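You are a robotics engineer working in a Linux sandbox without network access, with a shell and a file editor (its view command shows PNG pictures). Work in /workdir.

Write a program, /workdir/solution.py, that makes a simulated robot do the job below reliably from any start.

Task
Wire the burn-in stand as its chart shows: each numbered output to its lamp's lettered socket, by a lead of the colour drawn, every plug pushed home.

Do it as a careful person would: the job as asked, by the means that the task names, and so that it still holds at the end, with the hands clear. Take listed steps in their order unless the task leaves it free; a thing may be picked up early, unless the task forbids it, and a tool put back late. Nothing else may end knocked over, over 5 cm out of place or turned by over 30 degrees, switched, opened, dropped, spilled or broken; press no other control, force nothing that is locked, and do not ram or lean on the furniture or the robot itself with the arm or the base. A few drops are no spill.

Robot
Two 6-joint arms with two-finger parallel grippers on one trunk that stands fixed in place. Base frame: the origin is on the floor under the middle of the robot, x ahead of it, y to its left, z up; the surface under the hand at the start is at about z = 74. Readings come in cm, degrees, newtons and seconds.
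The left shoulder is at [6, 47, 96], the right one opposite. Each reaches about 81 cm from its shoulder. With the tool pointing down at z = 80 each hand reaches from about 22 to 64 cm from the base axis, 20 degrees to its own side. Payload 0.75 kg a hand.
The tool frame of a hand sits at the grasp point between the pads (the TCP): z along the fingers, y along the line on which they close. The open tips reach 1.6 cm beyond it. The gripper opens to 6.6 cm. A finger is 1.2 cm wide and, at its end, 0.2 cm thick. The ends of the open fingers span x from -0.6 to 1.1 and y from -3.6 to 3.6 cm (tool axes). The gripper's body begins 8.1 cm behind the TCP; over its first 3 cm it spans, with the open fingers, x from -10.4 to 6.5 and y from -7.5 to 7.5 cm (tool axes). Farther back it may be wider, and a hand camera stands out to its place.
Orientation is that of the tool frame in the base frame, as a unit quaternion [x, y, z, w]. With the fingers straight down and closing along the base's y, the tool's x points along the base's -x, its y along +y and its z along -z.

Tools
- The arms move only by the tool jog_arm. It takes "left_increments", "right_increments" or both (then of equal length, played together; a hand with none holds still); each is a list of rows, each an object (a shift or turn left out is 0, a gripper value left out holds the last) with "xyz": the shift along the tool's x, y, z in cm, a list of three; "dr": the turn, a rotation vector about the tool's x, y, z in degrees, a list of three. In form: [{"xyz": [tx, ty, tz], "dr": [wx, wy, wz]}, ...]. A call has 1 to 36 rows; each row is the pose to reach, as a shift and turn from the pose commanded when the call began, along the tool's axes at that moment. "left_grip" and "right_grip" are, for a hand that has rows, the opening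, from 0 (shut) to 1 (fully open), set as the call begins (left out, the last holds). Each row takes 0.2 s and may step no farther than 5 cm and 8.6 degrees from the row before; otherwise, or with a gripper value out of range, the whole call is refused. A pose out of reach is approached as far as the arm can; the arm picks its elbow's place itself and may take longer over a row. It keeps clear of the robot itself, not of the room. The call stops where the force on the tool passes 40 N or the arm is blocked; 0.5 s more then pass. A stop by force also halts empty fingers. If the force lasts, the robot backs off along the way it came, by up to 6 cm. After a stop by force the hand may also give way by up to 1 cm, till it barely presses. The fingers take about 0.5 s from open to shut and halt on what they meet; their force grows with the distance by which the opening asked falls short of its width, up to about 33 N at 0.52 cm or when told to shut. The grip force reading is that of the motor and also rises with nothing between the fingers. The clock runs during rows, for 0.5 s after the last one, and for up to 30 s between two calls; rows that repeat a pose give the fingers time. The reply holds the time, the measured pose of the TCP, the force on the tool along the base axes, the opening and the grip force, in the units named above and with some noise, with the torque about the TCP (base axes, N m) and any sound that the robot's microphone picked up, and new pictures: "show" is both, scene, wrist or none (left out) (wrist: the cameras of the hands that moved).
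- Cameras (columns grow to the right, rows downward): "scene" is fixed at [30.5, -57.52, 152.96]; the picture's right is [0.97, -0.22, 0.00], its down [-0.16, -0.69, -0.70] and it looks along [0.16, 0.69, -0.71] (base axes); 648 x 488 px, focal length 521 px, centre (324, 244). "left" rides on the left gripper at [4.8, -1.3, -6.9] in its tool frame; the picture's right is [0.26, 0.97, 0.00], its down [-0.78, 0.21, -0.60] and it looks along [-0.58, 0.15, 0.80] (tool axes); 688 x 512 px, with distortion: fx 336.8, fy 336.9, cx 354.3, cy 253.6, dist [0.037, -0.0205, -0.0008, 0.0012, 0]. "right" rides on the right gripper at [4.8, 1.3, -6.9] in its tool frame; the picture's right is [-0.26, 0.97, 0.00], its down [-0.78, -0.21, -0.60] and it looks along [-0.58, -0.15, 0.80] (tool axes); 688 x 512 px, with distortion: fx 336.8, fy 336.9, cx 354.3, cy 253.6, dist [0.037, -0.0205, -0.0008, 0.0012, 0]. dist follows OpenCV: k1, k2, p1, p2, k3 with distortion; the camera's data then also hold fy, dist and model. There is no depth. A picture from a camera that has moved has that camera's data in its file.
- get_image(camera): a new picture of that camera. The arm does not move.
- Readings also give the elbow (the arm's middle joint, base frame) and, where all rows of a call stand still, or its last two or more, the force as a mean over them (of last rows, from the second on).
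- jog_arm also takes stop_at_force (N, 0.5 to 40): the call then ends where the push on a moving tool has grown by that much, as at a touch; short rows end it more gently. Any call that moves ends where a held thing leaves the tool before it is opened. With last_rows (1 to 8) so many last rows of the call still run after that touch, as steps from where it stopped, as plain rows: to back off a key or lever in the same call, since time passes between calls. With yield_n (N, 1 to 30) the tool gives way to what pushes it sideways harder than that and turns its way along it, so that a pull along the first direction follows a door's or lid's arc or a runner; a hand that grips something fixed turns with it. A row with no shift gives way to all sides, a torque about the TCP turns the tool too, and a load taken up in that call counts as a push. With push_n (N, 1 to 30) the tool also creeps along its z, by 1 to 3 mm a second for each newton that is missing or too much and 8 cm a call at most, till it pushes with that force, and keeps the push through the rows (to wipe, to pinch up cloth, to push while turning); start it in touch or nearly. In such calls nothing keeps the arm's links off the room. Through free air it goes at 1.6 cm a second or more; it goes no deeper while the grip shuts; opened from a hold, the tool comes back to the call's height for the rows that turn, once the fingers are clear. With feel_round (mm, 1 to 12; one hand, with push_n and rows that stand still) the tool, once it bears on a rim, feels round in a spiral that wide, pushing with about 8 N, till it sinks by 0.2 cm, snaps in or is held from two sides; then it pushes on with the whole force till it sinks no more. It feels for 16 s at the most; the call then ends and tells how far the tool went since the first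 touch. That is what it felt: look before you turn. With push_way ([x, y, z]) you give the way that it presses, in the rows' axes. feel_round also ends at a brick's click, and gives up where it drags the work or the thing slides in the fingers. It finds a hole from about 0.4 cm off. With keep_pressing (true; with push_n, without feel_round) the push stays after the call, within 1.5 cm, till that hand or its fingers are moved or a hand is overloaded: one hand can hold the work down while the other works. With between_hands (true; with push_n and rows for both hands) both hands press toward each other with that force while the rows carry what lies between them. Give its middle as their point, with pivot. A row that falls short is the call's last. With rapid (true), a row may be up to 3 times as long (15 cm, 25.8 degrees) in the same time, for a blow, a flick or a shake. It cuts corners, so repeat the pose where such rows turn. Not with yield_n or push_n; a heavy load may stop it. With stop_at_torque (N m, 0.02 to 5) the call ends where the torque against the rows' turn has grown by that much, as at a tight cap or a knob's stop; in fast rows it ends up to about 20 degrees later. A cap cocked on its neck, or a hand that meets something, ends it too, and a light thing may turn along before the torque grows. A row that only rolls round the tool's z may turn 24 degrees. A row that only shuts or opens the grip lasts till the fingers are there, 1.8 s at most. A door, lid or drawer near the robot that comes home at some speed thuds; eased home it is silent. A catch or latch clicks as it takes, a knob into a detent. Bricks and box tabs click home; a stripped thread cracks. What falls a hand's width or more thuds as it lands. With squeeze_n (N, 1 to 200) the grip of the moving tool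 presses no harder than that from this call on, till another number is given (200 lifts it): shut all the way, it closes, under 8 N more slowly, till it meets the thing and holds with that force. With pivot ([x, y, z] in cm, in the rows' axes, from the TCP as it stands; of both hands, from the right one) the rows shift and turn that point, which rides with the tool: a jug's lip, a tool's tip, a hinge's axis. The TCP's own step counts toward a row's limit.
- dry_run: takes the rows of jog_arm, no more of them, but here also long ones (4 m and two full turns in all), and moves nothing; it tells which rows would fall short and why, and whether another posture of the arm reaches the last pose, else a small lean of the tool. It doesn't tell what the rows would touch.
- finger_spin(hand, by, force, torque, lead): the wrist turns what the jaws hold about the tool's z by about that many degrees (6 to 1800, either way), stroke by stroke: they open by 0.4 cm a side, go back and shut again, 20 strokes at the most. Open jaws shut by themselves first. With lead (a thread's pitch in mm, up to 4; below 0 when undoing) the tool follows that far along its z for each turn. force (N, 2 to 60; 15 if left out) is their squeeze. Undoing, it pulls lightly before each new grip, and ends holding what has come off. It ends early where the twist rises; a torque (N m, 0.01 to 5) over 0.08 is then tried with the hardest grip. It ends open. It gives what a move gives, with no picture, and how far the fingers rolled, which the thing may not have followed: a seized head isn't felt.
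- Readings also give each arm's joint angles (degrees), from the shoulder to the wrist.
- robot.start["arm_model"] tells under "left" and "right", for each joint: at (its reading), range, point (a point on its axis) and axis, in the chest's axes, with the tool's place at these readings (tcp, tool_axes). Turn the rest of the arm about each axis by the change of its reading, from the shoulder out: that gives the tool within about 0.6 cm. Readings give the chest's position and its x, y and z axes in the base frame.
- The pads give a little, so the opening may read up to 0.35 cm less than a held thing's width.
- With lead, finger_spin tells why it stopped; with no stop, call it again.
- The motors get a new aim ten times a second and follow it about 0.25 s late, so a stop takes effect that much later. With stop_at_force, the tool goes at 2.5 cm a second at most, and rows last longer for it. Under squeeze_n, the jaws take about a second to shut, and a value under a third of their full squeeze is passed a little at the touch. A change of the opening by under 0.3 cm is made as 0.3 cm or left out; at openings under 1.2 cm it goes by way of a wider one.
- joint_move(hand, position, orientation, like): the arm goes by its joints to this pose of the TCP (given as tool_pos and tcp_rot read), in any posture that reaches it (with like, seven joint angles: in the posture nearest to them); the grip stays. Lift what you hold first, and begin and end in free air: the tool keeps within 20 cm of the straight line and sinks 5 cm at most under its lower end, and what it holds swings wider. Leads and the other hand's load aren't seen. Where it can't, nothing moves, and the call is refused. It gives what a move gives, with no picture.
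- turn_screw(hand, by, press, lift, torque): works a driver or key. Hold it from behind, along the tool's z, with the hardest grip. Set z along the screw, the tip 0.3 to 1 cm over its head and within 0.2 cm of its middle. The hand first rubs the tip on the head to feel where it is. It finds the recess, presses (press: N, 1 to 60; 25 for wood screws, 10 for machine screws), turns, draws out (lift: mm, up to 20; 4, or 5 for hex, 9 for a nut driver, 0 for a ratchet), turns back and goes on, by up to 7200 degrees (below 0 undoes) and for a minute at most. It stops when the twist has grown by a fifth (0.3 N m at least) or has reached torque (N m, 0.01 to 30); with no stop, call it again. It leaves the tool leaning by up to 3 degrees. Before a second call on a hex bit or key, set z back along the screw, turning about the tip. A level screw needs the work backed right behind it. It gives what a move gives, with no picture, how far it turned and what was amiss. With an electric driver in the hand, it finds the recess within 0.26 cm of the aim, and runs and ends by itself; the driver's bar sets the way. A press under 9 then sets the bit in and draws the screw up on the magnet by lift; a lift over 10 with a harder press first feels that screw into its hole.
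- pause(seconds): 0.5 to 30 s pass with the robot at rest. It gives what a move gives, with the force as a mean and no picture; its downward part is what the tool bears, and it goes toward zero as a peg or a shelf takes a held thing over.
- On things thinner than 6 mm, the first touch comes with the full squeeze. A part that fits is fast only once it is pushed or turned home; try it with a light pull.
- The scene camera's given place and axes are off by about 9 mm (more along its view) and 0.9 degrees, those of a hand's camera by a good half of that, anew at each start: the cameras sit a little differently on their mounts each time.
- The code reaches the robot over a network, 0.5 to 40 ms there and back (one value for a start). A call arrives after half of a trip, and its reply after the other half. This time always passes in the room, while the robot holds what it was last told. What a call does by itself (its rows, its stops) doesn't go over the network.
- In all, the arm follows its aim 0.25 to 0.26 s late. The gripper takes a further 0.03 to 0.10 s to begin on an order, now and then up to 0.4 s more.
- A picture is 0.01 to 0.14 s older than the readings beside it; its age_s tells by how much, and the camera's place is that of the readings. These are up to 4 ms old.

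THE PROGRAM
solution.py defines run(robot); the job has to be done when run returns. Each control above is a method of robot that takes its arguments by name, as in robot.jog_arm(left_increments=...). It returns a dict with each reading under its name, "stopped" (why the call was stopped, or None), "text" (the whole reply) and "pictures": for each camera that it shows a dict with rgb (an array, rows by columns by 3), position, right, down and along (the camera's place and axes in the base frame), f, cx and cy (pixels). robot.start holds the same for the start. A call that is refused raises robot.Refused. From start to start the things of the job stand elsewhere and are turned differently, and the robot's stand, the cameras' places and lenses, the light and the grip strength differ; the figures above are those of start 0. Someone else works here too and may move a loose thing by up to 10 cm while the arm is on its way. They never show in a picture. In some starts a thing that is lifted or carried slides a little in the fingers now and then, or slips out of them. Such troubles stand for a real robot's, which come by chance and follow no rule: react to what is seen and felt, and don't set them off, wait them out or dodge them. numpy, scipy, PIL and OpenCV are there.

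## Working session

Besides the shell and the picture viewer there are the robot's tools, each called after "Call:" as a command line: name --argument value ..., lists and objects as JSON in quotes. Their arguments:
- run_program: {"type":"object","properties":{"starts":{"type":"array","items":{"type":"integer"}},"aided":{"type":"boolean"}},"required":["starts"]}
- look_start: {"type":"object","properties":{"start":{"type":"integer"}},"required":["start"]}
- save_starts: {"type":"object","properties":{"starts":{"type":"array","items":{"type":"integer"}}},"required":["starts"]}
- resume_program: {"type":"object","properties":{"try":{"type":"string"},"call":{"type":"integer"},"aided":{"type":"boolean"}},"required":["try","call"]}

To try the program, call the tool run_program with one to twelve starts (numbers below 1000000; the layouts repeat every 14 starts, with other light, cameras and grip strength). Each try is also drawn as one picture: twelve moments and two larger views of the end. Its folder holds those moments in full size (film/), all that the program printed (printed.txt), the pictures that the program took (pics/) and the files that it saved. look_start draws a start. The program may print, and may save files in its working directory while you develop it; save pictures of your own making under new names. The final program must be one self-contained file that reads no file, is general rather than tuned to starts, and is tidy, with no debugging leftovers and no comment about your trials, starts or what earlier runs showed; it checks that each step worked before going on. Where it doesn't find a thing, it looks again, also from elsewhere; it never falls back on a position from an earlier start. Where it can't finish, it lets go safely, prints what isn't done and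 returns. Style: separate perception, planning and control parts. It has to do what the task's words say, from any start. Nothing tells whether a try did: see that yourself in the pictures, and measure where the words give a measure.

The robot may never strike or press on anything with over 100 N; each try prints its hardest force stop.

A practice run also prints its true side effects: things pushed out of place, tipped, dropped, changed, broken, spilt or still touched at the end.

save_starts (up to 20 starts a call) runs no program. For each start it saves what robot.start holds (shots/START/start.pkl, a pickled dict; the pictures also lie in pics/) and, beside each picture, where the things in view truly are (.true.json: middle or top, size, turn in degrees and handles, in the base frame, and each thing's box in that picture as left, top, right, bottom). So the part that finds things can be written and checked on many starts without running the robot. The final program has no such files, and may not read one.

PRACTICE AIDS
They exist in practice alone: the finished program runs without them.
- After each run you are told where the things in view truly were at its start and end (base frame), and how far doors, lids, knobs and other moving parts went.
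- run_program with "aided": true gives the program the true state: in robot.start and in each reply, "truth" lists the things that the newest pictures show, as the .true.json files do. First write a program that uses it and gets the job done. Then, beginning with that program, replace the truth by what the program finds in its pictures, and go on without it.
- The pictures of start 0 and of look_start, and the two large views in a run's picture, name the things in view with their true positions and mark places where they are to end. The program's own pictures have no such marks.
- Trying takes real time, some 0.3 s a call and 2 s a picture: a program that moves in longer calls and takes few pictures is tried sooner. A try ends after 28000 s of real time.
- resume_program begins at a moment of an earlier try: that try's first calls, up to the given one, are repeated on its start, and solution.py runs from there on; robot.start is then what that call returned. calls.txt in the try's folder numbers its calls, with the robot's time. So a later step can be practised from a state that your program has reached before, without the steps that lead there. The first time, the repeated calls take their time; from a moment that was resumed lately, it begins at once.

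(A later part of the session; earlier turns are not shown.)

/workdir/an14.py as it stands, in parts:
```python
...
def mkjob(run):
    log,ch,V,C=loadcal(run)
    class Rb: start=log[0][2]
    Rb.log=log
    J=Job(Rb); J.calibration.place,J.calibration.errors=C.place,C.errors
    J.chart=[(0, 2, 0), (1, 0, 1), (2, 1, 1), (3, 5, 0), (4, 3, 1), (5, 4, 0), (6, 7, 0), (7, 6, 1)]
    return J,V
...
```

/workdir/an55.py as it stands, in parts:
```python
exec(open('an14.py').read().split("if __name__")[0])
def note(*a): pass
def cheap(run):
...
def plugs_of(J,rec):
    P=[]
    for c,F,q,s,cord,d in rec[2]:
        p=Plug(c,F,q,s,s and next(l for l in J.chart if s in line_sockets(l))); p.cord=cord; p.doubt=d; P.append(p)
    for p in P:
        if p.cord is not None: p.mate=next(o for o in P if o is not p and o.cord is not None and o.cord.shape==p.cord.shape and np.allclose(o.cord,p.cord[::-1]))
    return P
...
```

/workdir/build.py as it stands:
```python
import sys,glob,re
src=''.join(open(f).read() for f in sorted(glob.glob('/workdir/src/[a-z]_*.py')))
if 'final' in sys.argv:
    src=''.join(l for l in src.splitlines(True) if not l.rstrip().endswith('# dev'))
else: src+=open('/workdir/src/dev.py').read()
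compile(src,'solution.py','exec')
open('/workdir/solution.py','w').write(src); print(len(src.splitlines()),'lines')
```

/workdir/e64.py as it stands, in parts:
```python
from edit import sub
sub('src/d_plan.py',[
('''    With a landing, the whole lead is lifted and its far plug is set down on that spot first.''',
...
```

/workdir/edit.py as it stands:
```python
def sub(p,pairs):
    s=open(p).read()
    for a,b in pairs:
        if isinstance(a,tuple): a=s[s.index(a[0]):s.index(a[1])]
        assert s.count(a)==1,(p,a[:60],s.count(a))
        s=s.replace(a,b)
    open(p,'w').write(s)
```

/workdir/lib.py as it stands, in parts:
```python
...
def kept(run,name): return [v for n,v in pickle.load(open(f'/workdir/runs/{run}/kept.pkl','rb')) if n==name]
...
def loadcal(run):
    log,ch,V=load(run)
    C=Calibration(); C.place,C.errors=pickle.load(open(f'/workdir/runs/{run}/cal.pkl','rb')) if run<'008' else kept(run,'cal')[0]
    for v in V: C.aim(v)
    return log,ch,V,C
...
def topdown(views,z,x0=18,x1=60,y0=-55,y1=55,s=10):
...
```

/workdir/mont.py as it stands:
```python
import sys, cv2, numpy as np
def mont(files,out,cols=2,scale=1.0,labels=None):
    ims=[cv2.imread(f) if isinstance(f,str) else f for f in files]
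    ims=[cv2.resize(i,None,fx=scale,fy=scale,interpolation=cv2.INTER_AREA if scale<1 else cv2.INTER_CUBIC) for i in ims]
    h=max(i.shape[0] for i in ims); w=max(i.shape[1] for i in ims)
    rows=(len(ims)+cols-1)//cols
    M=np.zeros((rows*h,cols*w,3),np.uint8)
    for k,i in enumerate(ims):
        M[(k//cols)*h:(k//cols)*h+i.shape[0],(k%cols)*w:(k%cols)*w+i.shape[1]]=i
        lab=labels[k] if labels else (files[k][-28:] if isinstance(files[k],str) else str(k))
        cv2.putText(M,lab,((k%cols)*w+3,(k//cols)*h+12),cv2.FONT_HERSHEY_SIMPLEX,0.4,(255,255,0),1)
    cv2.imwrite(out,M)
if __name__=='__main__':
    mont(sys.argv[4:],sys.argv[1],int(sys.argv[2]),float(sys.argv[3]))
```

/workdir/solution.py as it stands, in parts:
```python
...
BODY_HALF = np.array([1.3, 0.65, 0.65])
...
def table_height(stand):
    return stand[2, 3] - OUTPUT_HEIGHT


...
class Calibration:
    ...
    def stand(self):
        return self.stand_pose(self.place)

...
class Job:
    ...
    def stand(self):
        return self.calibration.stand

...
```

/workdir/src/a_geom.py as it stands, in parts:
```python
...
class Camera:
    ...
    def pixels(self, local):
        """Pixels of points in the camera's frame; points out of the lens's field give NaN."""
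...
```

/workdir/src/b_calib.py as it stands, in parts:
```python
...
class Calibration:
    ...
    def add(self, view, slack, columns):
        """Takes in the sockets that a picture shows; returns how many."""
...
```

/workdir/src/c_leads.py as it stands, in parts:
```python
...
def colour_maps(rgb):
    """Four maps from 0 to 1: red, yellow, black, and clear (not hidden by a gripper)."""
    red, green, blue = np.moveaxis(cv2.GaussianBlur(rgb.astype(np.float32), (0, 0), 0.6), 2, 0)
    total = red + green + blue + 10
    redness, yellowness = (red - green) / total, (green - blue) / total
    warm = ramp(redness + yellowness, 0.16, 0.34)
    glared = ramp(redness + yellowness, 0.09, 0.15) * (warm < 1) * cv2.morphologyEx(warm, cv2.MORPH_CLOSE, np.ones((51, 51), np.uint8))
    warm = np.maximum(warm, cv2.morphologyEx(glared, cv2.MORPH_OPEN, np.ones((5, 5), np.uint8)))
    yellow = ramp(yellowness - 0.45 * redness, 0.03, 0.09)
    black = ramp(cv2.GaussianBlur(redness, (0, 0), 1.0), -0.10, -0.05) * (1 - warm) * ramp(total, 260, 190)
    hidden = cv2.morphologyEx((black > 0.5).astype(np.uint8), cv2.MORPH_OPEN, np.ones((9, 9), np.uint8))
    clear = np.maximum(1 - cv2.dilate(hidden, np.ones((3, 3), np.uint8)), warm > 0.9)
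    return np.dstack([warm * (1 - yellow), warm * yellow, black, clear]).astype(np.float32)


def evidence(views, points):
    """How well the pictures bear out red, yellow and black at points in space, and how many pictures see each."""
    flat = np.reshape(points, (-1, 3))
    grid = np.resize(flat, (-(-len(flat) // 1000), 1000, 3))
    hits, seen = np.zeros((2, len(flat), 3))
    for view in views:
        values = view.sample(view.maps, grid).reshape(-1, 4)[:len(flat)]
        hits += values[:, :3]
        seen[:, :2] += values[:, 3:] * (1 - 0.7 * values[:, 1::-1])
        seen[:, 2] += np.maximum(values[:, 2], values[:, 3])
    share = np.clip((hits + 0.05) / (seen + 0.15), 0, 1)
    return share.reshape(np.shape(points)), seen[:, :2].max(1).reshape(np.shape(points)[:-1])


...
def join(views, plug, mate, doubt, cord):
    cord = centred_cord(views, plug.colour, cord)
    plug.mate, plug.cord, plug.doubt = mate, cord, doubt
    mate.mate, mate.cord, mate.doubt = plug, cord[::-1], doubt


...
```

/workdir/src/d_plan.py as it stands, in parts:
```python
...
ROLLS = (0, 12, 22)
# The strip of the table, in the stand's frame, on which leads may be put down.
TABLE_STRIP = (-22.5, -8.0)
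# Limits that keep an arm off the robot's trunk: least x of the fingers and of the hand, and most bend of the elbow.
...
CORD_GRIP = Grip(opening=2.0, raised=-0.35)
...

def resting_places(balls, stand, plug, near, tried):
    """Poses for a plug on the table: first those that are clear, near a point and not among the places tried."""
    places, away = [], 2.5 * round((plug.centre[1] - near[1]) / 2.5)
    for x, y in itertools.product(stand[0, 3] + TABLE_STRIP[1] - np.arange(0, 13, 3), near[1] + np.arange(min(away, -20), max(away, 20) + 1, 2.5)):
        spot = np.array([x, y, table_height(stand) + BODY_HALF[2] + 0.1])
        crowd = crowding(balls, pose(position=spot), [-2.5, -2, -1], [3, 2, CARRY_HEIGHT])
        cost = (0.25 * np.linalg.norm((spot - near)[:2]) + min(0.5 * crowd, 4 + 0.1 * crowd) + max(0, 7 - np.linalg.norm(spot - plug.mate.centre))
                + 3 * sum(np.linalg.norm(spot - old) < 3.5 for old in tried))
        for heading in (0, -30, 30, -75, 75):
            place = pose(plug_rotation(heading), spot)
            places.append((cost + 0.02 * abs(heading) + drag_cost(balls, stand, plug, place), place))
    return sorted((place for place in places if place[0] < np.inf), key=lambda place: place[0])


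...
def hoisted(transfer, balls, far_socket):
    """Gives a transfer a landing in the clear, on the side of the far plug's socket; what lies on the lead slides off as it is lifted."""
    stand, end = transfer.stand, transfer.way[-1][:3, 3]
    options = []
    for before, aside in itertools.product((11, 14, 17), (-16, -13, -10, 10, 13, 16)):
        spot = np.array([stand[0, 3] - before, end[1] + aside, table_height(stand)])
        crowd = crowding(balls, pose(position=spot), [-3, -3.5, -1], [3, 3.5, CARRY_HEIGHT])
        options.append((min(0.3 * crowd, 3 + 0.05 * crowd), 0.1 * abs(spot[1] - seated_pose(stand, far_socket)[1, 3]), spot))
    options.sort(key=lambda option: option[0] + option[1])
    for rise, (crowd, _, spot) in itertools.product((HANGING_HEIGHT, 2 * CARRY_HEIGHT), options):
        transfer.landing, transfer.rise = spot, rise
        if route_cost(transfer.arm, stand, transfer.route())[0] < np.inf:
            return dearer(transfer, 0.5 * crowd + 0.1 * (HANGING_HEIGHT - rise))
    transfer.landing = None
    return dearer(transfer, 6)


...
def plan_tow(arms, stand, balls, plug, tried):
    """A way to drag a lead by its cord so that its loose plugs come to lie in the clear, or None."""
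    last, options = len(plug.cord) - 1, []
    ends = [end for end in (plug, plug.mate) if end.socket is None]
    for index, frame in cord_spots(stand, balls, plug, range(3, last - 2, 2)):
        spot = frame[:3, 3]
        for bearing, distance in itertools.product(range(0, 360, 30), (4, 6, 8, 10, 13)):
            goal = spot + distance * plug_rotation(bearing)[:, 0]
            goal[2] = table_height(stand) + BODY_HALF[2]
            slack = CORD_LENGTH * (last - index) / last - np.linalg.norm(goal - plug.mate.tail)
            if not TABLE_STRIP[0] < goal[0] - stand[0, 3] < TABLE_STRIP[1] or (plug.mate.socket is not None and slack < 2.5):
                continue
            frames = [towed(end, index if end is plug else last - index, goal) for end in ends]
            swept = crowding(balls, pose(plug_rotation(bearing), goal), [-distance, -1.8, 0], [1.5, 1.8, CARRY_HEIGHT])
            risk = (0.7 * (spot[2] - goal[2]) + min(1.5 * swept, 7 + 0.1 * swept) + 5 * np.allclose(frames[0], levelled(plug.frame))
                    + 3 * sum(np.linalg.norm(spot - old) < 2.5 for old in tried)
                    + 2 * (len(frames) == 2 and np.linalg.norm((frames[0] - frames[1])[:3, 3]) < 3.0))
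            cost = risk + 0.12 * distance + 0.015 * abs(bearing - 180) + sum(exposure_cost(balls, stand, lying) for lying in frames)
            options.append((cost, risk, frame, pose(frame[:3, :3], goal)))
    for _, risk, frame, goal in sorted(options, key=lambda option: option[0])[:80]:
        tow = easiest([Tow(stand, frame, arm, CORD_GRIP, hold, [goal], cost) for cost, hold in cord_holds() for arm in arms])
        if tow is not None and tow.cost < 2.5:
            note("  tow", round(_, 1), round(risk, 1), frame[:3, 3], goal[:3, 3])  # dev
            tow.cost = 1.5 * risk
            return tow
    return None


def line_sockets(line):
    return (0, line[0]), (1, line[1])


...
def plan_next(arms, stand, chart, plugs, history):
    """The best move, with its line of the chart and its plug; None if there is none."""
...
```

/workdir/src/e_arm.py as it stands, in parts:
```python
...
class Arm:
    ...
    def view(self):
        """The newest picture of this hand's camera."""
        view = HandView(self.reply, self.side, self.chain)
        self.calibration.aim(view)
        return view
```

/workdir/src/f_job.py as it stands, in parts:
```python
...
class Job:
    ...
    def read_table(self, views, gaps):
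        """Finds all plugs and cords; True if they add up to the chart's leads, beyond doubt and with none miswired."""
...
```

```bash
cd /workdir; cat > an57.py <<'EOF'
exec(open('lib.py').read())
seen=set()
for run in sorted(glob.glob('runs/01[0-7]_*'),reverse=True):
    run=run[5:]; lay=int(run.split('start')[1])%14
    if lay in seen or run[:3] in('015','016'): continue
    try: rec=kept(run,'survey')[0]; place=kept(run,'cal')[0][0]
    except Exception as e: continue
    seen.add(lay)
    WANT=lambda i:rec[0]-20<i<rec[0]
    log,ch,V,C=loadcal(run); W=[v for v in V if v.call<rec[0]][-14:]
    im,px,G=topdown(W,74,x0=15,x1=45,y0=place[1]-70,y1=place[1]+70,s=2)
    im=im.astype(int); green=(im[...,1]>im[...,2]+12)&(im[...,1]>im[...,0]-2)
    col=green[:36].mean(0)>0.4; ys=G[0,col,1]-place[1]; row=green[:,60:220].mean(1)>0.4
    P=np.vstack([p[4] for p in rec[2] if p[4] is not None])
    print(lay,run,place[:2],'table y',ys.min().round(),ys.max().round(),'front',G[row,0,0].min(),'leads y',(P[:,1].min()-place[1]).round(),(P[:,1].max()-place[1]).round(),'x',P[:,0].min().round(),flush=True)
EOF
timeout 250 python3 an57.py | sort -n
```

```text
0 013_start28 [51.19  5.86] table y -68.0 49.0 front 23.0 leads y -31.0 37.0 x 21.0
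1 014_start29 [50.26  6.14] table y -70.0 49.0 front 22.0 leads y -45.0 43.0 x 21.0
2 017_start16 [50.75  6.74] table y -70.0 49.0 front 22.5 leads y -35.0 33.0 x 22.0
3 017_start31 [50.27  6.76] table y -70.0 50.0 front 22.0 leads y -36.0 39.0 x 20.0
4 017_start18 [49.81  6.21] table y -70.0 50.0 front 21.5 leads y -46.0 35.0 x 21.0
5 014_start33 [50.64  6.18] table y -70.0 50.0 front 22.5 leads y -44.0 32.0 x 18.0
6 017_start34 [50.31 -8.82] table y -70.0 49.0 front 22.0 leads y -35.0 39.0 x 21.0
7 017_start35 [50.92  5.64] table y -70.0 50.0 front 22.5 leads y -39.0 42.0 x 23.0
8 017_start22 [ 50.22 -14.04] table y -69.0 50.0 front 22.0 leads y -35.0 39.0 x 21.0
9 013_start23 [45.29  1.  ] table y -70.0 50.0 front 17.0 leads y -46.0 43.0 x 18.0
10 014_start38 [50.26  5.81] table y -70.0 50.0 front 22.0 leads y -43.0 41.0 x 20.0
11 014_start39 [ 50.22 -13.62] table y -70.0 50.0 front 22.0 leads y -41.0 41.0 x 22.0
12 017_start40 [45.5   0.83] table y -70.0 50.0 front 17.5 leads y -37.0 37.0 x 18.0
13 014_start41 [51.23 -4.02] table y -70.0 50.0 front 23.0 leads y -46.0 45.0 x 21.0
```

```bash
cd /workdir; cat > e66.py <<'EOF'
from edit import sub
sub('src/d_plan.py',[
('''# The strip of the table, in the stand's frame, on which leads may be put down.
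TABLE_STRIP = (-22.5, -8.0)''','''# Leads are put down at least and at most so far before the stand, and at most so far to either side of its middle.
STRIP_NEAR, STRIP_FAR, STRIP_SIDE = 8.0, 22.5, 44.0'''),
('''def resting_places(''','''def is_on_strip(stand, spot):
    x, y, _ = stand[:3, 3] - spot
    return STRIP_NEAR - 0.1 < x < STRIP_FAR and abs(y) < STRIP_SIDE


def resting_places('''),
('stand[0, 3] + TABLE_STRIP[1] - np.arange(0, 13, 3)','stand[0, 3] - STRIP_NEAR - np.arange(0, 13, 3)'),
('''table_height(stand) + BODY_HALF[2] + 0.1])
''','''table_height(stand) + BODY_HALF[2] + 0.1])
        if not is_on_strip(stand, spot):
            continue
'''),
('''        options.append((min(0.3 * crowd, 3 + 0.05 * crowd), 0.1''','''        if is_on_strip(stand, spot):
            options.append((min(0.3 * crowd, 3 + 0.05 * crowd), 0.1'''),
('if not TABLE_STRIP[0] < goal[0] - stand[0, 3] < TABLE_STRIP[1] or','if not is_on_strip(stand, goal) or'),
('''            note("  tow", round(_, 1), round(risk, 1), frame[:3, 3], goal[:3, 3])  # dev
''',''),
])
EOF
python3 e66.py; grep -n TABLE_STRIP src/*.py; python3 build.py final; python3 -c "import solution"; python3 -m pyflakes solution.py 2>&1 | head; awk 'length>150' solution.py | wc -l; python3 build.py; cat > an58.py <<'EOF'
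exec(open('an55.py').read().split("if __name__")[0])
for run in sys.argv[1:]:
    J=cheap(run); R=kept(run,'survey'); out=[]
    for rec in R[::max(1,len(R)//9)]:
        P=plugs_of(J,rec); t=time.process_time(); pl=plan_next(J.arms.values(),J.stand,J.chart,P,J.history)
        out.append(f"{rec[0]}:{pl and (type(pl[0]).__name__[:3],pl[0].socket,'C'*(pl[0].grip is CORD_GRIP))}:{time.process_time()-t:.0f}s".replace(' ','').replace("'",''))
    print(run,*out,flush=True)
EOF
timeout 120 python3 an58.py 017_start22 017_start31 013_start23 & timeout 120 python3 an58.py 017_start35 017_start34 017_start16; wait
```

```text
2115 lines
python3.13: No module named pyflakes
0
2173 lines
Traceback (most recent call last):
Traceback (most recent call last):
  File "/workdir/an58.py", line 1, in <module>
    exec(open('an55.py').read().split("if __name__")[0])
    ~~~~^^^^^^^^^^^^^^^^^^^^^^^^^^^^^^^^^^^^^^^^^^^^^^^^
  File "<string>", line 1
    exec(open('an14.py').read().split("
  File "/workdir/an58.py", line 1, in <module>
    exec(open('an55.py').read().split("if __name__")[0])
    ~~~~^^^^^^^^^^^^^^^^^^^^^^^^^^^^^^^^^^^^^^^^^^^^^^^^
SyntaxError: unterminated string literal (detected at line 1)
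  File "<string>", line 1
    exec(open('an14.py').read().split("
                                      ^
SyntaxError: unterminated string literal (detected at line 1)
```

```bash
cd /workdir; sed -i '1s/.*/exec(open("an55.py").read().rsplit("if __name__",1)[0])/' an58.py; timeout 120 python3 an58.py 017_start22 017_start31 013_start23 & timeout 120 python3 an58.py 017_start35 017_start34 017_start16; wait
```

```text
017_start35 38:(Tra,(0,1),):0s 309:(Tra,(1,4),):0s 490:(Pus,(1,1),):0s 671:(Pus,(1,1),):0s 830:(Tra,None,C):2s 991:(Tra,(1,2),):0s 1161:(Pus,(1,1),):0s 1355:(Pus,(1,1),):0s 1538:(Pus,(1,4),):0s 1716:(Pus,(1,1),):0s
017_start22 38:(Tra,(0,1),):0s 200:(Tra,(0,6),):0s 343:(Tra,(1,7),):0s 450:(Tra,None,):1s 548:(Tra,(1,5),):0s 647:(Tra,None,):1s 748:(Tra,(1,2),):0s 849:(Tra,(1,1),):0s 955:(Tra,(1,6),):1s 1055:(Tra,(0,7),):0s 1216:None:0s
017_start31 38:(Tra,(0,1),):0s 360:(Tra,(1,6),):0s 601:(Tra,None,C):0s 828:(Tra,(0,3),):1s 1062:(Tra,None,C):0s 1267:(Tra,None,C):0s 1462:(Tra,None,C):3s 1655:(Tow,None,C):1s 1851:(Tra,None,C):0s 2080:None:0s
017_start34 38:(Tra,(0,1),):0s 399:(Tow,None,C):0s 682:(Tow,None,C):0s 951:(Tra,None,C):4s 1222:(Tra,None,C):5s 1453:(Tra,None,C):1s 1687:(Tra,None,C):0s 1950:(Tow,None,C):0s 2175:(Tra,(0,0),):0s 2440:(Tow,None,C):0s
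017_start16 38:(Tra,(1,0),):0s 153:(Tra,(1,7),):0s 256:(Tow,None,C):0s 348:(Tra,(0,2),):0s 447:(Tra,(0,2),):0s 539:(Tow,None,C):0s 641:(Tow,None,C):0s 741:(Tow,None,C):0s 832:(Tra,(1,2),):0s 935:None:0s
013_start23 38:(Tra,(0,1),):0s 115:(Tra,(0,7),):0s 197:(Tra,(0,5),):1s 275:(Tra,(1,1),):1s 356:(Tra,None,):1s 419:(Tra,(1,7),):0s 484:(Tra,None,C):0s 548:(Tra,(1,2),):0s 613:(Tra,None,):0s 677:(Tra,(1,5),):0s 741:(Tra,(0,4),):0s 819:None:0s
```

```bash
cd /workdir; grep -n "maps" src/*.py | cut -c1-170; cat > an59.py <<'EOF'
exec(open('an14.py').read().split("if __name__")[0])
import resource,tracemalloc
def note(*a): pass
run,call='017_start22',620
WANT=lambda i:call-36<i<call
J,V=mkjob(run); rec=next(r for r in kept(run,'survey') if r[0]==call)
W=[v for v in V if v.call<call][-28:]
J.snapped={p[3]:next(l for l in J.chart if p[3] in line_sockets(l)) for p in rec[2] if p[3]}
print(resource.getrusage(0).ru_maxrss//1024)
for n in (14,28):
    t=time.process_time(); J.read_table(W[:n],{k:0.0 for k in J.snapped}); print(n,resource.getrusage(0).ru_maxrss//1024,time.process_time()-t,[(p.centre,round(float(p.quality),2),round(p.doubt,1)) for p in J.plugs[-3:]])
EOF
python3 an59.py; free -m; nproc; env | grep -i thread
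```

```text
src/b_calib.py:293:        self.maps = colour_maps(self.rgb)
src/c_leads.py:16:def colour_maps(rgb):
src/c_leads.py:17:    """Four maps from 0 to 1: red, yellow, black, and clear (not hidden by a gripper)."""
src/c_leads.py:37:        values = view.sample(view.maps, grid).reshape(-1, 4)[:len(flat)]
src/c_leads.py:116:    values = view.maps[pixels[:, 1], pixels[:, 0]]
src/c_leads.py:161:        view.maps = original.maps.copy()
src/c_leads.py:164:                cv2.fillConvexPoly(view.maps, cv2.convexHull(np.round(outline).astype(np.int32)), (0, 0, 0, 0))
src/c_leads.py:247:        if view.sample(view.maps, plug.centre[None, None])[0, 0, plug.colour] > 0.5:
145
14 398 18.793798007000003 [(array([44.23, 20.25, 74.82]), 0.87, np.float64(3.7)), (array([ 31.82, -39.92,  74.89]), 0.69, np.float64(4.6)), (array([ 33.43, -40.6 ,  74.68]), 0.86, np.float64(4.6))]
28 561 36.885684071 [(array([44.3 , 20.29, 74.72]), 0.89, np.float64(3.8)), (array([ 33.37, -40.58,  74.79]), 0.61, np.float64(5.6)), (array([ 31.78, -39.87,  75.  ]), 0.88, np.float64(5.6))]
               total        used        free      shared  buff/cache   available
Mem:            3984         380        3190          13         687        3604
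Swap:              0           0           0
2
```

```bash
cd /workdir; cat > e67.py <<'EOF'
from edit import sub
sub('src/c_leads.py',[
('"""Four maps from 0 to 1: red,','"""Four maps from 0 to 255: red,'),
('''    return np.dstack([warm * (1 - yellow), warm * yellow, black, clear]).astype(np.float32)''',
 '''    return np.round(255 * np.dstack([warm * (1 - yellow), warm * yellow, black, clear])).astype(np.uint8)'''),
('''.reshape(-1, 4)[:len(flat)]
''','''.reshape(-1, 4)[:len(flat)] / np.float32(255)
'''),
('values = view.maps[pixels[:, 1], pixels[:, 0]]','values = view.maps[pixels[:, 1], pixels[:, 0]] / 255'),
('[0, 0, plug.colour] > 0.5:','[0, 0, plug.colour] > 127:'),
('''    hits, seen = np.zeros((2, len(flat), 3))''','''    hits, seen = np.zeros((2, len(flat), 3), np.float32)'''),
])
EOF
python3 e67.py; python3 an59.py; python3 - <<'EOF'
import cProfile,pstats,io,sys
sys.argv=['x']
cProfile.run("exec(open('an59.py').read().replace('(14,28)','(14,)'))",'tmp/prof')
s=io.StringIO(); pstats.Stats('tmp/prof',stream=s).sort_stats('cumtime').print_stats(22); print('\n'.join(l[:140] for l in s.getvalue().split('\n')[8:32]))
EOF
```

```text
145
14 278 20.027075128 [(array([44.23, 20.25, 74.81]), 0.87, np.float64(3.7)), (array([ 31.82, -39.92,  74.89]), 0.69, np.float64(4.6)), (array([ 33.43, -40.6 ,  74.68]), 0.86, np.float64(4.6))]
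28 325 39.380275225 [(array([44.3 , 20.29, 74.72]), 0.89, np.float64(3.4)), (array([ 33.37, -40.58,  74.79]), 0.61, np.float64(5.6)), (array([ 31.78, -39.87,  75.  ]), 0.88, np.float64(5.6))]
148
14 281 21.523951683 [(array([44.23, 20.25, 74.81]), 0.87, np.float64(3.7)), (array([ 31.82, -39.92,  74.89]), 0.69, np.float64(4.6)), (array([ 33.43, -40.6 ,  74.68]), 0.86, np.float64(4.6))]
    542/1    0.011    0.000   16.045   16.045 {built-in method builtins.exec}
        1    0.000    0.000   16.045   16.045 <string>:1(<module>)
        1    0.001    0.001   14.929   14.929 /workdir/src/f_job.py:94(read_table)
        2    0.017    0.008    7.864    3.932 /workdir/src/c_leads.py:199(find_plugs)
       14    0.022    0.002    6.633    0.474 /workdir/src/c_leads.py:125(fit_body)
      458    2.241    0.005    6.470    0.014 /workdir/src/c_leads.py:31(evidence)
        1    0.001    0.001    6.205    6.205 /workdir/src/c_leads.py:320(pair_plugs)
       10    0.583    0.058    5.951    0.595 /workdir/src/c_leads.py:259(trace_cord)
    11503    1.099    0.000    5.324    0.000 /workdir/src/c_leads.py:82(outline_distance)
     1281    0.051    0.000    5.234    0.004 /workdir/src/c_leads.py:142(drawn)
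     1253    0.024    0.000    5.188    0.004 /workdir/src/c_leads.py:146(residuals)
     7120    0.050    0.000    5.029    0.001 /workdir/src/c_leads.py:98(body_distance)
        1    0.002    0.002    4.709    4.709 /workdir/src/c_leads.py:232(find_more_plugs)
```

```bash
cd /workdir; sed "s/(14,28)/(14,)/; s/^run,call=/cv2.setNumThreads(1); run,call=/" an59.py > tmp/a.py; python3 tmp/a.py | cut -c1-40; OPENBLAS_NUM_THREADS=1 python3 tmp/a.py | cut -c1-40; python3 build.py; rm -rf old/src_019; cp -r src old/src_019; grep -n "4400" solution.py
```

```text
145
14 278 20.920977082 [(array([44.23, 20.2
145
14 278 12.442199249 [(array([44.23, 20.2
2173 lines
2126:            if self.robot.log[-1][2]["time"] > 4400: break  # dev
```

Call:
run_program --starts '[44,45,48,49,50,58,59,62,63,64,42,51]'

```text
start 44: the program ran to its end; ended at 2873 s after 1028 calls; force stops 1, the hardest at 40 N; side effects: none; picture: runs/019_start44/film.png
truly, at the start (base frame, cm): red lead middle [27.9, 20.6, 74.6]; red plug middle [37.5, 20.4, 74.8], turned -103.0 degrees; red plug middle [36.0, 15.8, 74.6], turned -107.0 degrees; yellow lead middle [34.3, 26.0, 74.4]; yellow plug middle [42.5, 31.1, 74.6], turned -70.0 degrees; yellow plug middle [43.6, 26.6, 74.6], turned -72.0 degrees; yellow lead middle [32.7, -21.8, 74.3]; yellow plug middle [40.7, -16.9, 74.6], turned -73.0 degrees; yellow plug middle [42.3, -21.2, 74.6], turned -77.0 degrees; red lead middle [27.8, 34.3, 74.3]; red plug middle [35.1, 40.3, 74.6], turned -65.0 degrees; red plug middle [37.1, 36.2, 74.6], turned -65.0 degrees; yellow lead middle [36.2, 20.3, 74.4]; yellow plug middle [45.4, 21.4, 74.7], turned -99.0 degrees; yellow plug middle [45.4, 16.8, 74.6], turned -98.0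 degrees; red lead middle [36.3, 12.0, 74.3]
truly, at the end (base frame, cm): red lead middle [44.7, 0.6, 79.2]; red plug middle [49.2, 10.7, 77.0], turned -90.0 degrees; red plug middle [55.2, -7.2, 82.8], turned -90.0 degrees; yellow lead middle [45.0, 35.9, 77.3]; yellow plug middle [55.1, 37.8, 82.8], turned -92.0 degrees; yellow plug middle [49.2, 28.8, 77.0], turned -90.0 degrees; yellow lead middle [43.9, -18.7, 78.9]; yellow plug middle [55.1, -16.3, 82.9], turned -89.0 degrees; yellow plug middle [49.2, -25.2, 77.0], turned -90.0 degrees; red lead middle [44.9, 27.8, 79.5]; red plug middle [49.2, 37.7, 77.0], turned -90.0 degrees; red plug middle [55.1, 19.7, 82.9], turned -180.0 degrees; yellow lead middle [44.1, 26.4, 78.4]; yellow plug middle [55.2, 28.7, 82.8], turned -90.0 degrees; yellow plug middle [49.2, 19.7, 77.0], turned -90.0 degrees; red lead middle [44.8, 0.2, 77.5]

start 45: the program ran to its end; ended at 3591 s after 1173 calls; force stops 0; side effects: none; picture: runs/019_start45/film.png
truly, at the start (base frame, cm): red lead middle [33.3, 16.1, 74.4]; red plug middle [40.4, 22.3, 74.6], turned -63.0 degrees; red plug middle [42.6, 18.3, 74.6], turned -62.0 degrees; yellow lead middle [29.0, 33.6, 74.3]; yellow plug middle [38.3, 31.4, 74.6], turned -117.0 degrees; yellow plug middle [36.2, 27.3, 74.6], turned -117.0 degrees; yellow lead middle [30.5, -16.2, 74.5]; yellow plug middle [40.0, -15.9, 74.6], turned -104.0 degrees; yellow plug middle [38.8, -21.1, 74.8], turned -109.0 degrees; red lead middle [26.6, 42.1, 74.3]; red plug middle [36.2, 41.8, 74.6], turned -106.0 degrees; red plug middle [34.9, 37.4, 74.6], turned -106.0 degrees; yellow lead middle [33.1, 11.9, 74.4]; yellow plug middle [42.3, 13.8, 74.7], turned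 -94.0 degrees; yellow plug middle [42.2, 9.1, 74.6], turned -93.0 degrees; red lead middle [27.5, -0.9, 74.5]
truly, at the end (base frame, cm): red lead middle [44.9, 0.3, 79.2]; red plug middle [49.2, 10.8, 77.0], turned -90.0 degrees; red plug middle [55.2, -7.3, 82.8], turned -89.0 degrees; yellow lead middle [44.3, 30.8, 80.4]; yellow plug middle [55.1, 37.8, 82.8], turned -90.0 degrees; yellow plug middle [49.2, 28.8, 77.0], turned -90.0 degrees; yellow lead middle [45.0, -17.9, 77.5]; yellow plug middle [55.2, -16.2, 82.8], turned -91.0 degrees; yellow plug middle [49.2, -25.2, 77.0], turned -90.0 degrees; red lead middle [44.7, 28.1, 80.7]; red plug middle [49.2, 37.7, 77.0], turned -89.0 degrees; red plug middle [55.2, 19.8, 82.8], turned -90.0 degrees; yellow lead middle [45.5, 24.3, 77.5]; yellow plug middle [55.2, 28.8, 82.8], turned -90.0 degrees; yellow plug middle [49.2, 19.8, 77.0], turned -79.0 degrees; red lead middle [45.5, -2.1, 80.3]

start 48: the program ran to its end; ended at 4048 s after 1218 calls; force stops 1, the hardest at 40 N; side effects: none; picture: runs/019_start48/film.png
truly, at the start (base frame, cm): red lead middle [30.0, 10.2, 74.3]; red plug middle [39.2, 8.0, 74.6], turned -119.0 degrees; red plug middle [37.1, 3.9, 74.6], turned -118.0 degrees; yellow lead middle [27.3, 16.1, 74.4]; yellow plug middle [36.9, 16.7, 74.6], turned -98.0 degrees; yellow plug middle [36.0, 12.2, 74.7], turned -101.0 degrees; yellow lead middle [34.9, -34.7, 74.4]; yellow plug middle [44.9, -31.9, 74.6], turned -86.0 degrees; yellow plug middle [43.3, -36.5, 74.6], turned -81.0 degrees; red lead middle [36.3, 24.8, 74.3]; red plug middle [42.2, 32.3, 74.6], turned -53.0 degrees; red plug middle [45.0, 28.6, 74.6], turned -53.0 degrees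; yellow lead middle [34.5, 1.7, 74.3]; yellow plug middle [44.1, -0.1, 74.6], turned -121.0 degrees; yellow plug middle [41.7, -4.1, 74.6], turned -121.0 degrees; red lead middle [35.7, -18.7, 74.4]
truly, at the end (base frame, cm): red lead middle [44.8, -14.5, 78.9]; red plug middle [49.2, -4.3, 77.0], turned -90.0 degrees; red plug middle [55.2, -22.2, 82.8], turned -90.0 degrees; yellow lead middle [44.9, 21.4, 77.7]; yellow plug middle [55.2, 22.8, 82.8], turned -92.0 degrees; yellow plug middle [49.2, 13.8, 77.0], turned -91.0 degrees; yellow lead middle [38.3, -41.3, 74.8]; yellow plug middle [42.7, -33.3, 74.6], turned -66.0 degrees; yellow plug middle [47.7, -40.3, 74.6], turned 87.0 degrees; red lead middle [44.7, 12.6, 79.1]; red plug middle [49.2, 22.7, 77.0], turned -90.0 degrees; red plug middle [55.2, 4.8, 82.8], turned -91.0 degrees; yellow lead middle [44.1, 11.1, 78.4]; yellow plug middle [55.2, 13.8, 82.8], turned -91.0 degrees; yellow plug middle [49.2, 4.8, 77.1], turned -90.0 degrees; red lead middle [45.0, -14.8, 77.4]
Not done: the yellow lead from output 8 to socket G.

start 49: the program ran to its end; ended at 2227 s after 800 calls; force stops 0; side effects: none; picture: runs/019_start49/film.png
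truly, at the start (base frame, cm): red lead middle [29.3, 23.5, 74.4]; red plug middle [38.4, 20.7, 74.6], turned -122.0 degrees; red plug middle [36.0, 16.6, 74.7], turned -124.0 degrees; yellow lead middle [32.7, 33.5, 74.3]; yellow plug middle [42.2, 32.8, 74.6], turned -108.0 degrees; yellow plug middle [40.7, 28.4, 74.6], turned -108.0 degrees; yellow lead middle [28.3, -22.3, 74.3]; yellow plug middle [36.5, -17.4, 74.6], turned -73.0 degrees; yellow plug middle [37.8, -21.8, 74.6], turned -73.0 degrees; red lead middle [32.5, 44.7, 74.3]; red plug middle [42.1, 44.8, 74.6], turned -103.0 degrees; red plug middle [41.0, 40.3, 74.6], turned -103.0 degrees; yellow lead middle [34.0, 16.0, 74.3]; yellow plug middle [43.4, 15.1, 74.6], turned -112.0 degrees; yellow plug middle [41.9, 10.7, 74.6], turned -110.0 degrees; red lead middle [31.5, 5.1, 74.3]
truly, at the end (base frame, cm): red lead middle [45.0, -0.1, 79.3]; red plug middle [49.2, 10.7, 77.0], turned -90.0 degrees; red plug middle [55.2, -7.2, 82.8], turned -90.0 degrees; yellow lead middle [45.1, 36.4, 77.6]; yellow plug middle [55.1, 37.8, 82.8], turned -92.0 degrees; yellow plug middle [49.2, 28.8, 77.0], turned -90.0 degrees; yellow lead middle [45.1, -17.7, 77.5]; yellow plug middle [55.2, -16.2, 82.8], turned -91.0 degrees; yellow plug middle [49.2, -25.3, 77.0], turned -90.0 degrees; red lead middle [44.7, 27.5, 79.0]; red plug middle [49.2, 37.7, 77.0], turned -90.0 degrees; red plug middle [55.2, 19.7, 82.8], turned -90.0 degrees; yellow lead middle [44.3, 26.5, 78.1]; yellow plug middle [55.2, 28.7, 82.8], turned -90.0 degrees; yellow plug middle [49.2, 19.7, 77.0], turned -89.0 degrees; red lead middle [44.9, 0.3, 77.5]

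start 50: the program ran to its end; ended at 2643 s after 943 calls; force stops 0; side effects: none; picture: runs/019_start50/film.png
truly, at the start (base frame, cm): red lead middle [29.5, -3.1, 74.3]; red plug middle [36.9, 2.8, 74.6], turned -65.0 degrees; red plug middle [38.8, -1.3, 74.6], turned -65.0 degrees; yellow lead middle [36.6, 8.2, 74.3]; yellow plug middle [44.3, 13.8, 74.6], turned -68.0 degrees; yellow plug middle [46.0, 9.5, 74.6], turned -68.0 degrees; yellow lead middle [27.4, -40.5, 74.4]; yellow plug middle [35.5, -35.7, 74.6], turned -70.0 degrees; yellow plug middle [36.3, -38.1, 74.6], turned -62.0 degrees; red lead middle [34.9, 22.2, 74.3]; red plug middle [44.0, 25.1, 74.6], turned -86.0 degrees; red plug middle [44.3, 20.5, 74.6], turned -86.0 degrees; yellow lead middle [32.2, -9.3, 74.3]; yellow plug middle [41.3, -6.5, 74.6], turned -87.0 degrees; yellow plug middle [41.5, -11.1, 74.6], turned -87.0 degrees; red lead middle [36.9, -18.6, 74.3]
truly, at the end (base frame, cm): red lead middle [44.8, -19.6, 78.8]; red plug middle [49.1, -9.3, 77.0], turned -89.0 degrees; red plug middle [55.2, -27.2, 82.8], turned -90.0 degrees; yellow lead middle [44.9, 16.4, 77.7]; yellow plug middle [55.2, 17.8, 82.8], turned -92.0 degrees; yellow plug middle [49.2, 8.8, 77.0], turned -90.0 degrees; yellow lead middle [43.8, -39.0, 78.7]; yellow plug middle [55.1, -36.2, 82.8], turned -91.0 degrees; yellow plug middle [49.2, -45.3, 77.0], turned -90.0 degrees; red lead middle [44.9, 7.1, 79.9]; red plug middle [49.2, 17.7, 77.0], turned -89.0 degrees; red plug middle [55.2, -0.2, 82.8], turned -90.0 degrees; yellow lead middle [44.0, 6.4, 78.7]; yellow plug middle [55.1, 8.7, 82.8], turned -90.0 degrees; yellow plug middle [49.1, -0.3, 77.0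], turned -90.0 degrees; red lead middle [44.9, -19.7, 77.6]

start 58: the program ran to its end; ended at 2442 s after 866 calls; force stops 0; side effects: none; picture: runs/019_start58/film.png
truly, at the start (base frame, cm): red lead middle [27.8, 20.6, 74.6]; red plug middle [37.5, 20.4, 74.8], turned -102.0 degrees; red plug middle [36.0, 15.9, 74.6], turned -107.0 degrees; yellow lead middle [34.3, 26.0, 74.4]; yellow plug middle [42.5, 31.2, 74.6], turned -70.0 degrees; yellow plug middle [43.6, 26.7, 74.6], turned -72.0 degrees; yellow lead middle [32.7, -21.7, 74.3]; yellow plug middle [40.7, -16.9, 74.6], turned -73.0 degrees; yellow plug middle [42.3, -21.2, 74.6], turned -77.0 degrees; red lead middle [27.7, 34.3, 74.3]; red plug middle [35.1, 40.3, 74.6], turned -65.0 degrees; red plug middle [37.1, 36.2, 74.6], turned -65.0 degrees; yellow lead middle [36.2, 20.3, 74.4]; yellow plug middle [45.4, 21.4, 74.7], turned -99.0 degrees; yellow plug middle [45.4, 16.8, 74.6], turned -98.0 degrees; red lead middle [36.3, 12.0, 74.3]
truly, at the end (base frame, cm): red lead middle [45.1, 0.4, 79.1]; red plug middle [55.2, -7.2, 82.8], turned 90.0 degrees; red plug middle [49.2, 10.8, 77.0], turned 94.0 degrees; yellow lead middle [45.6, 36.4, 77.3]; yellow plug middle [55.1, 37.8, 82.9], turned -91.0 degrees; yellow plug middle [49.1, 28.8, 77.0], turned -90.0 degrees; yellow lead middle [44.0, -18.6, 78.6]; yellow plug middle [55.2, -16.2, 82.8], turned -90.0 degrees; yellow plug middle [49.2, -25.2, 77.0], turned -90.0 degrees; red lead middle [44.8, 27.6, 79.5]; red plug middle [49.1, 37.7, 77.0], turned -89.0 degrees; red plug middle [55.2, 19.8, 82.8], turned -90.0 degrees; yellow lead middle [44.2, 26.7, 78.5]; yellow plug middle [55.1, 28.8,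 82.8], turned -90.0 degrees; yellow plug middle [49.1, 19.8, 77.0], turned -90.0 degrees; red lead middle [44.5, 0.1, 78.0]

start 59: the program ran to its end; ended at 3880 s after 1347 calls; force stops 0; side effects: none; picture: runs/019_start59/film.png
truly, at the start (base frame, cm): red lead middle [33.3, 16.1, 74.4]; red plug middle [40.4, 22.3, 74.6], turned -63.0 degrees; red plug middle [42.6, 18.3, 74.6], turned -62.0 degrees; yellow lead middle [29.0, 33.6, 74.3]; yellow plug middle [38.3, 31.4, 74.6], turned -117.0 degrees; yellow plug middle [36.2, 27.3, 74.6], turned -117.0 degrees; yellow lead middle [30.5, -16.2, 74.5]; yellow plug middle [40.0, -15.9, 74.6], turned -104.0 degrees; yellow plug middle [38.8, -21.1, 74.8], turned -109.0 degrees; red lead middle [26.6, 42.1, 74.3]; red plug middle [36.2, 41.8, 74.6], turned -106.0 degrees; red plug middle [34.9, 37.4, 74.6], turned -106.0 degrees; yellow lead middle [33.1, 11.9, 74.4]; yellow plug middle [42.3, 13.8, 74.7], turned -94.0 degrees; yellow plug middle [42.2, 9.1, 74.6], turned -93.0 degrees; red lead middle [27.5, -0.9, 74.5]
truly, at the end (base frame, cm): red lead middle [45.0, 0.3, 78.8]; red plug middle [49.2, 10.8, 77.0], turned -90.0 degrees; red plug middle [55.2, -7.2, 82.8], turned -90.0 degrees; yellow lead middle [44.4, 30.8, 79.8]; yellow plug middle [55.2, 37.8, 82.8], turned -90.0 degrees; yellow plug middle [49.2, 28.8, 77.0], turned -90.0 degrees; yellow lead middle [45.1, -17.7, 77.5]; yellow plug middle [55.1, -16.2, 82.8], turned -91.0 degrees; yellow plug middle [49.1, -25.2, 77.0], turned -90.0 degrees; red lead middle [44.6, 28.0, 79.8]; red plug middle [49.1, 37.7, 77.0], turned -87.0 degrees; red plug middle [55.2, 19.8, 82.8], turned -90.0 degrees; yellow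 lead middle [45.1, 27.7, 80.6]; yellow plug middle [49.1, 19.8, 77.0], turned 179.0 degrees; yellow plug middle [55.1, 28.9, 82.7], turned 87.0 degrees; red lead middle [46.5, 0.3, 77.5]

start 62: the program ran to its end; ended at 3498 s after 1098 calls; force stops 0; side effects: none; picture: runs/019_start62/film.png
truly, at the start (base frame, cm): red lead middle [30.0, 10.2, 74.3]; red plug middle [39.2, 8.0, 74.6], turned -119.0 degrees; red plug middle [37.1, 3.9, 74.6], turned -118.0 degrees; yellow lead middle [27.3, 16.1, 74.4]; yellow plug middle [36.9, 16.7, 74.6], turned -98.0 degrees; yellow plug middle [36.0, 12.2, 74.7], turned -101.0 degrees; yellow lead middle [34.9, -34.7, 74.4]; yellow plug middle [44.9, -31.9, 74.6], turned -86.0 degrees; yellow plug middle [43.3, -36.5, 74.6], turned -81.0 degrees; red lead middle [36.3, 24.8, 74.3]; red plug middle [42.2, 32.3, 74.6], turned -53.0 degrees; red plug middle [45.0, 28.6, 74.6], turned -53.0 degrees; yellow lead middle [34.5, 1.7, 74.3]; yellow plug middle [44.1, -0.1, 74.6], turned -121.0 degrees; yellow plug middle [41.7, -4.1, 74.6], turned -121.0 degrees; red lead middle [35.7, -18.7, 74.4]
truly, at the end (base frame, cm): red lead middle [44.7, -14.5, 79.1]; red plug middle [49.2, -4.3, 77.0], turned -90.0 degrees; red plug middle [55.2, -22.3, 82.8], turned -90.0 degrees; yellow lead middle [44.9, 21.3, 77.7]; yellow plug middle [55.2, 22.8, 82.8], turned -92.0 degrees; yellow plug middle [49.2, 13.8, 77.0], turned -90.0 degrees; yellow lead middle [44.2, -34.9, 78.2]; yellow plug middle [55.1, -31.3, 82.8], turned -90.0 degrees; yellow plug middle [49.2, -40.3, 77.0], turned 81.0 degrees; red lead middle [44.6, 12.7, 79.4]; red plug middle [49.2, 22.7, 77.0], turned -90.0 degrees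; red plug middle [55.1, 4.9, 82.8], turned -94.0 degrees; yellow lead middle [44.1, 11.3, 78.6]; yellow plug middle [55.1, 13.8, 82.8], turned -90.0 degrees; yellow plug middle [49.2, 4.8, 77.1], turned -90.0 degrees; red lead middle [45.2, -14.5, 77.4]

start 63: the program ran to its end; ended at 2868 s after 946 calls; force stops 0; side effects: none; picture: runs/019_start63/film.png
truly, at the start (base frame, cm): red lead middle [29.3, 23.5, 74.4]; red plug middle [38.4, 20.7, 74.6], turned -122.0 degrees; red plug middle [36.0, 16.6, 74.7], turned -124.0 degrees; yellow lead middle [32.7, 33.5, 74.3]; yellow plug middle [42.2, 32.8, 74.6], turned -108.0 degrees; yellow plug middle [40.7, 28.4, 74.6], turned -108.0 degrees; yellow lead middle [28.3, -22.3, 74.3]; yellow plug middle [36.5, -17.4, 74.6], turned -73.0 degrees; yellow plug middle [37.8, -21.8, 74.6], turned -73.0 degrees; red lead middle [32.5, 44.7, 74.3]; red plug middle [42.1, 44.8, 74.6], turned -103.0 degrees; yellow lead middle [34.0, 16.0, 74.3]; yellow plug middle [43.4, 15.1, 74.6], turned -112.0 degrees; yellow plug middle [41.9, 10.7, 74.6], turned -110.0 degrees; red lead middle [31.5, 5.1, 74.3]; red plug middle [41.0, 6.0, 74.6], turned -98.0 degrees
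truly, at the end (base frame, cm): red lead middle [44.7, 0.5, 79.0]; red plug middle [49.2, 10.7, 77.0], turned -90.0 degrees; red plug middle [55.2, -7.2, 82.8], turned -90.0 degrees; yellow lead middle [45.0, 36.3, 77.7]; yellow plug middle [55.2, 37.7, 82.8], turned -90.0 degrees; yellow plug middle [49.2, 28.8, 77.0], turned -90.0 degrees; yellow lead middle [44.9, -17.7, 77.6]; yellow plug middle [55.2, -16.2, 82.8], turned -91.0 degrees; yellow plug middle [49.2, -25.2, 77.0], turned -90.0 degrees; red lead middle [44.7, 27.5, 78.9]; red plug middle [49.2, 37.7, 77.0], turned -90.0 degrees; red plug middle [55.2, 19.7, 82.8], turned -90.0 degrees; yellow lead middle [44.2, 26.3, 78.1]; yellow plug middle [55.2, 28.8, 82.8], turned -90.0 degrees; yellow plug middle [49.2, 19.7, 77.0], turned -89.0 degrees; red lead middle [44.8, 0.2, 77.6]

start 64: the program ran to its end; ended at 2670 s after 947 calls; force stops 0; side effects: none; picture: runs/019_start64/film.png
truly, at the start (base frame, cm): red lead middle [29.5, -3.1, 74.3]; red plug middle [36.9, 2.9, 74.6], turned -65.0 degrees; red plug middle [38.8, -1.3, 74.6], turned -65.0 degrees; yellow lead middle [36.6, 8.2, 74.3]; yellow plug middle [44.3, 13.8, 74.6], turned -68.0 degrees; yellow plug middle [46.0, 9.5, 74.6], turned -68.0 degrees; yellow lead middle [27.4, -40.5, 74.4]; yellow plug middle [35.6, -35.7, 74.6], turned -70.0 degrees; yellow plug middle [36.3, -38.1, 74.6], turned -62.0 degrees; red lead middle [34.9, 22.2, 74.3]; red plug middle [44.0, 25.1, 74.6], turned -86.0 degrees; red plug middle [44.3, 20.6, 74.6], turned -86.0 degrees; yellow lead middle [32.2, -9.3, 74.3]; yellow plug middle [41.3, -6.4, 74.6], turned -87.0 degrees; yellow plug middle [41.5, -11.0, 74.6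], turned -87.0 degrees; red lead middle [36.9, -18.5, 74.3]
truly, at the end (base frame, cm): red lead middle [45.2, -19.8, 78.4]; red plug middle [49.2, -9.2, 77.0], turned 74.0 degrees; red plug middle [55.2, -27.2, 82.8], turned -90.0 degrees; yellow lead middle [44.8, 16.4, 77.7]; yellow plug middle [55.1, 17.8, 82.8], turned -92.0 degrees; yellow plug middle [49.1, 8.8, 77.0], turned -90.0 degrees; yellow lead middle [44.0, -38.8, 78.5]; yellow plug middle [55.2, -36.2, 82.8], turned -92.0 degrees; yellow plug middle [49.2, -45.2, 77.0], turned -90.0 degrees; red lead middle [45.1, 7.3, 78.5]; red plug middle [49.2, 17.7, 77.0], turned -89.0 degrees; red plug middle [55.1, -0.2, 82.9], turned -89.0 degrees; yellow lead middle [44.3, 4.5, 77.9]; yellow plug middle [55.2, 8.8, 82.8], turned -90.0 degrees; yellow plug middle [49.2, -0.3, 77.0], turned -89.0 degrees; red lead middle [45.1, -19.6, 77.6]

start 42: the program ran to its end; ended at 2291 s after 829 calls; force stops 0; side effects: none; picture: runs/019_start42/film.png
truly, at the start (base frame, cm): red lead middle [30.0, 19.2, 74.3]; red plug middle [39.2, 21.5, 74.6], turned -90.0 degrees; red plug middle [39.2, 16.9, 74.6], turned -90.0 degrees; yellow lead middle [26.1, 29.4, 74.3]; yellow plug middle [35.5, 31.0, 74.6], turned -94.0 degrees; yellow plug middle [35.2, 26.4, 74.6], turned -94.0 degrees; yellow lead middle [29.3, -17.2, 74.4]; yellow plug middle [38.4, -14.8, 74.7], turned -90.0 degrees; yellow plug middle [38.7, -19.5, 74.6], turned -91.0 degrees; red lead middle [28.6, 37.7, 74.3]; red plug middle [35.4, 44.4, 74.6], turned -59.0 degrees; red plug middle [37.7, 40.5, 74.6], turned -59.0 degrees; yellow lead middle [35.9, 14.0, 74.3]; yellow plug middle [45.5, 15.9, 74.6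], turned -102.0 degrees; yellow plug middle [44.6, 11.4, 74.6], turned -102.0 degrees; red lead middle [33.3, 1.1, 74.3]
truly, at the end (base frame, cm): red lead middle [44.8, 0.4, 79.0]; red plug middle [49.2, 10.7, 77.0], turned -90.0 degrees; red plug middle [55.2, -7.3, 82.8], turned -89.0 degrees; yellow lead middle [44.8, 36.2, 77.7]; yellow plug middle [55.2, 37.8, 82.8], turned -91.0 degrees; yellow plug middle [49.2, 28.7, 77.0], turned -90.0 degrees; yellow lead middle [43.9, -18.6, 79.2]; yellow plug middle [55.2, -16.2, 82.8], turned -90.0 degrees; yellow plug middle [49.2, -25.2, 77.0], turned -90.0 degrees; red lead middle [44.7, 27.5, 79.2]; red plug middle [49.2, 37.7, 77.0], turned -90.0 degrees; red plug middle [55.2, 19.8, 82.8], turned -90.0 degrees; yellow lead middle [44.3, 26.2, 78.3]; yellow plug middle [55.2, 28.8, 82.8], turned -90.0 degrees; yellow plug middle [49.2, 19.8, 77.0], turned -91.0 degrees; red lead middle [45.0, 0.4, 77.4]

start 51: the program ran to its end; ended at 2310 s after 832 calls; force stops 0; side effects: none; picture: runs/019_start51/film.png
truly, at the start (base frame, cm): red lead middle [24.2, 14.9, 74.3]; red plug middle [32.9, 18.7, 74.6], turned -80.0 degrees; red plug middle [33.7, 14.2, 74.6], turned -80.0 degrees; yellow lead middle [26.7, 30.8, 74.3]; yellow plug middle [36.1, 29.3, 74.6], turned -113.0 degrees; yellow plug middle [34.3, 25.0, 74.6], turned -113.0 degrees; yellow lead middle [31.7, -26.3, 74.3]; yellow plug middle [39.6, -20.9, 74.6], turned -70.0 degrees; yellow plug middle [41.2, -25.3, 74.6], turned -70.0 degrees; red lead middle [30.6, 41.8, 74.3]; red plug middle [40.0, 43.7, 74.6], turned -93.0 degrees; red plug middle [39.8, 39.1, 74.6], turned -93.0 degrees; yellow lead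 middle [25.7, 8.4, 74.3]; yellow plug middle [35.2, 8.9, 74.6], turned -101.0 degrees; yellow plug middle [34.4, 4.4, 74.6], turned -101.0 degrees; red lead middle [24.8, -2.3, 74.3]
truly, at the end (base frame, cm): red lead middle [39.8, -4.6, 79.0]; red plug middle [44.2, 5.7, 77.0], turned -90.0 degrees; red plug middle [50.2, -12.3, 82.8], turned -89.0 degrees; yellow lead middle [40.0, 31.4, 77.7]; yellow plug middle [50.2, 32.8, 82.8], turned -91.0 degrees; yellow plug middle [44.2, 23.8, 77.0], turned -91.0 degrees; yellow lead middle [40.3, -22.7, 77.4]; yellow plug middle [50.2, -21.2, 82.8], turned -90.0 degrees; yellow plug middle [44.2, -30.2, 77.0], turned -91.0 degrees; red lead middle [39.7, 22.5, 79.1]; red plug middle [44.2, 32.7, 77.0], turned -90.0 degrees; red plug middle [50.2, 14.7, 82.8], turned -90.0 degrees; yellow lead middle [39.4, 22.3, 79.6]; yellow plug middle [50.2, 23.7, 82.8], turned -90.0 degrees; yellow plug middle [44.2, 14.7, 77.0], turned -90.0 degrees; red lead middle [40.0, -4.8, 77.4]
```

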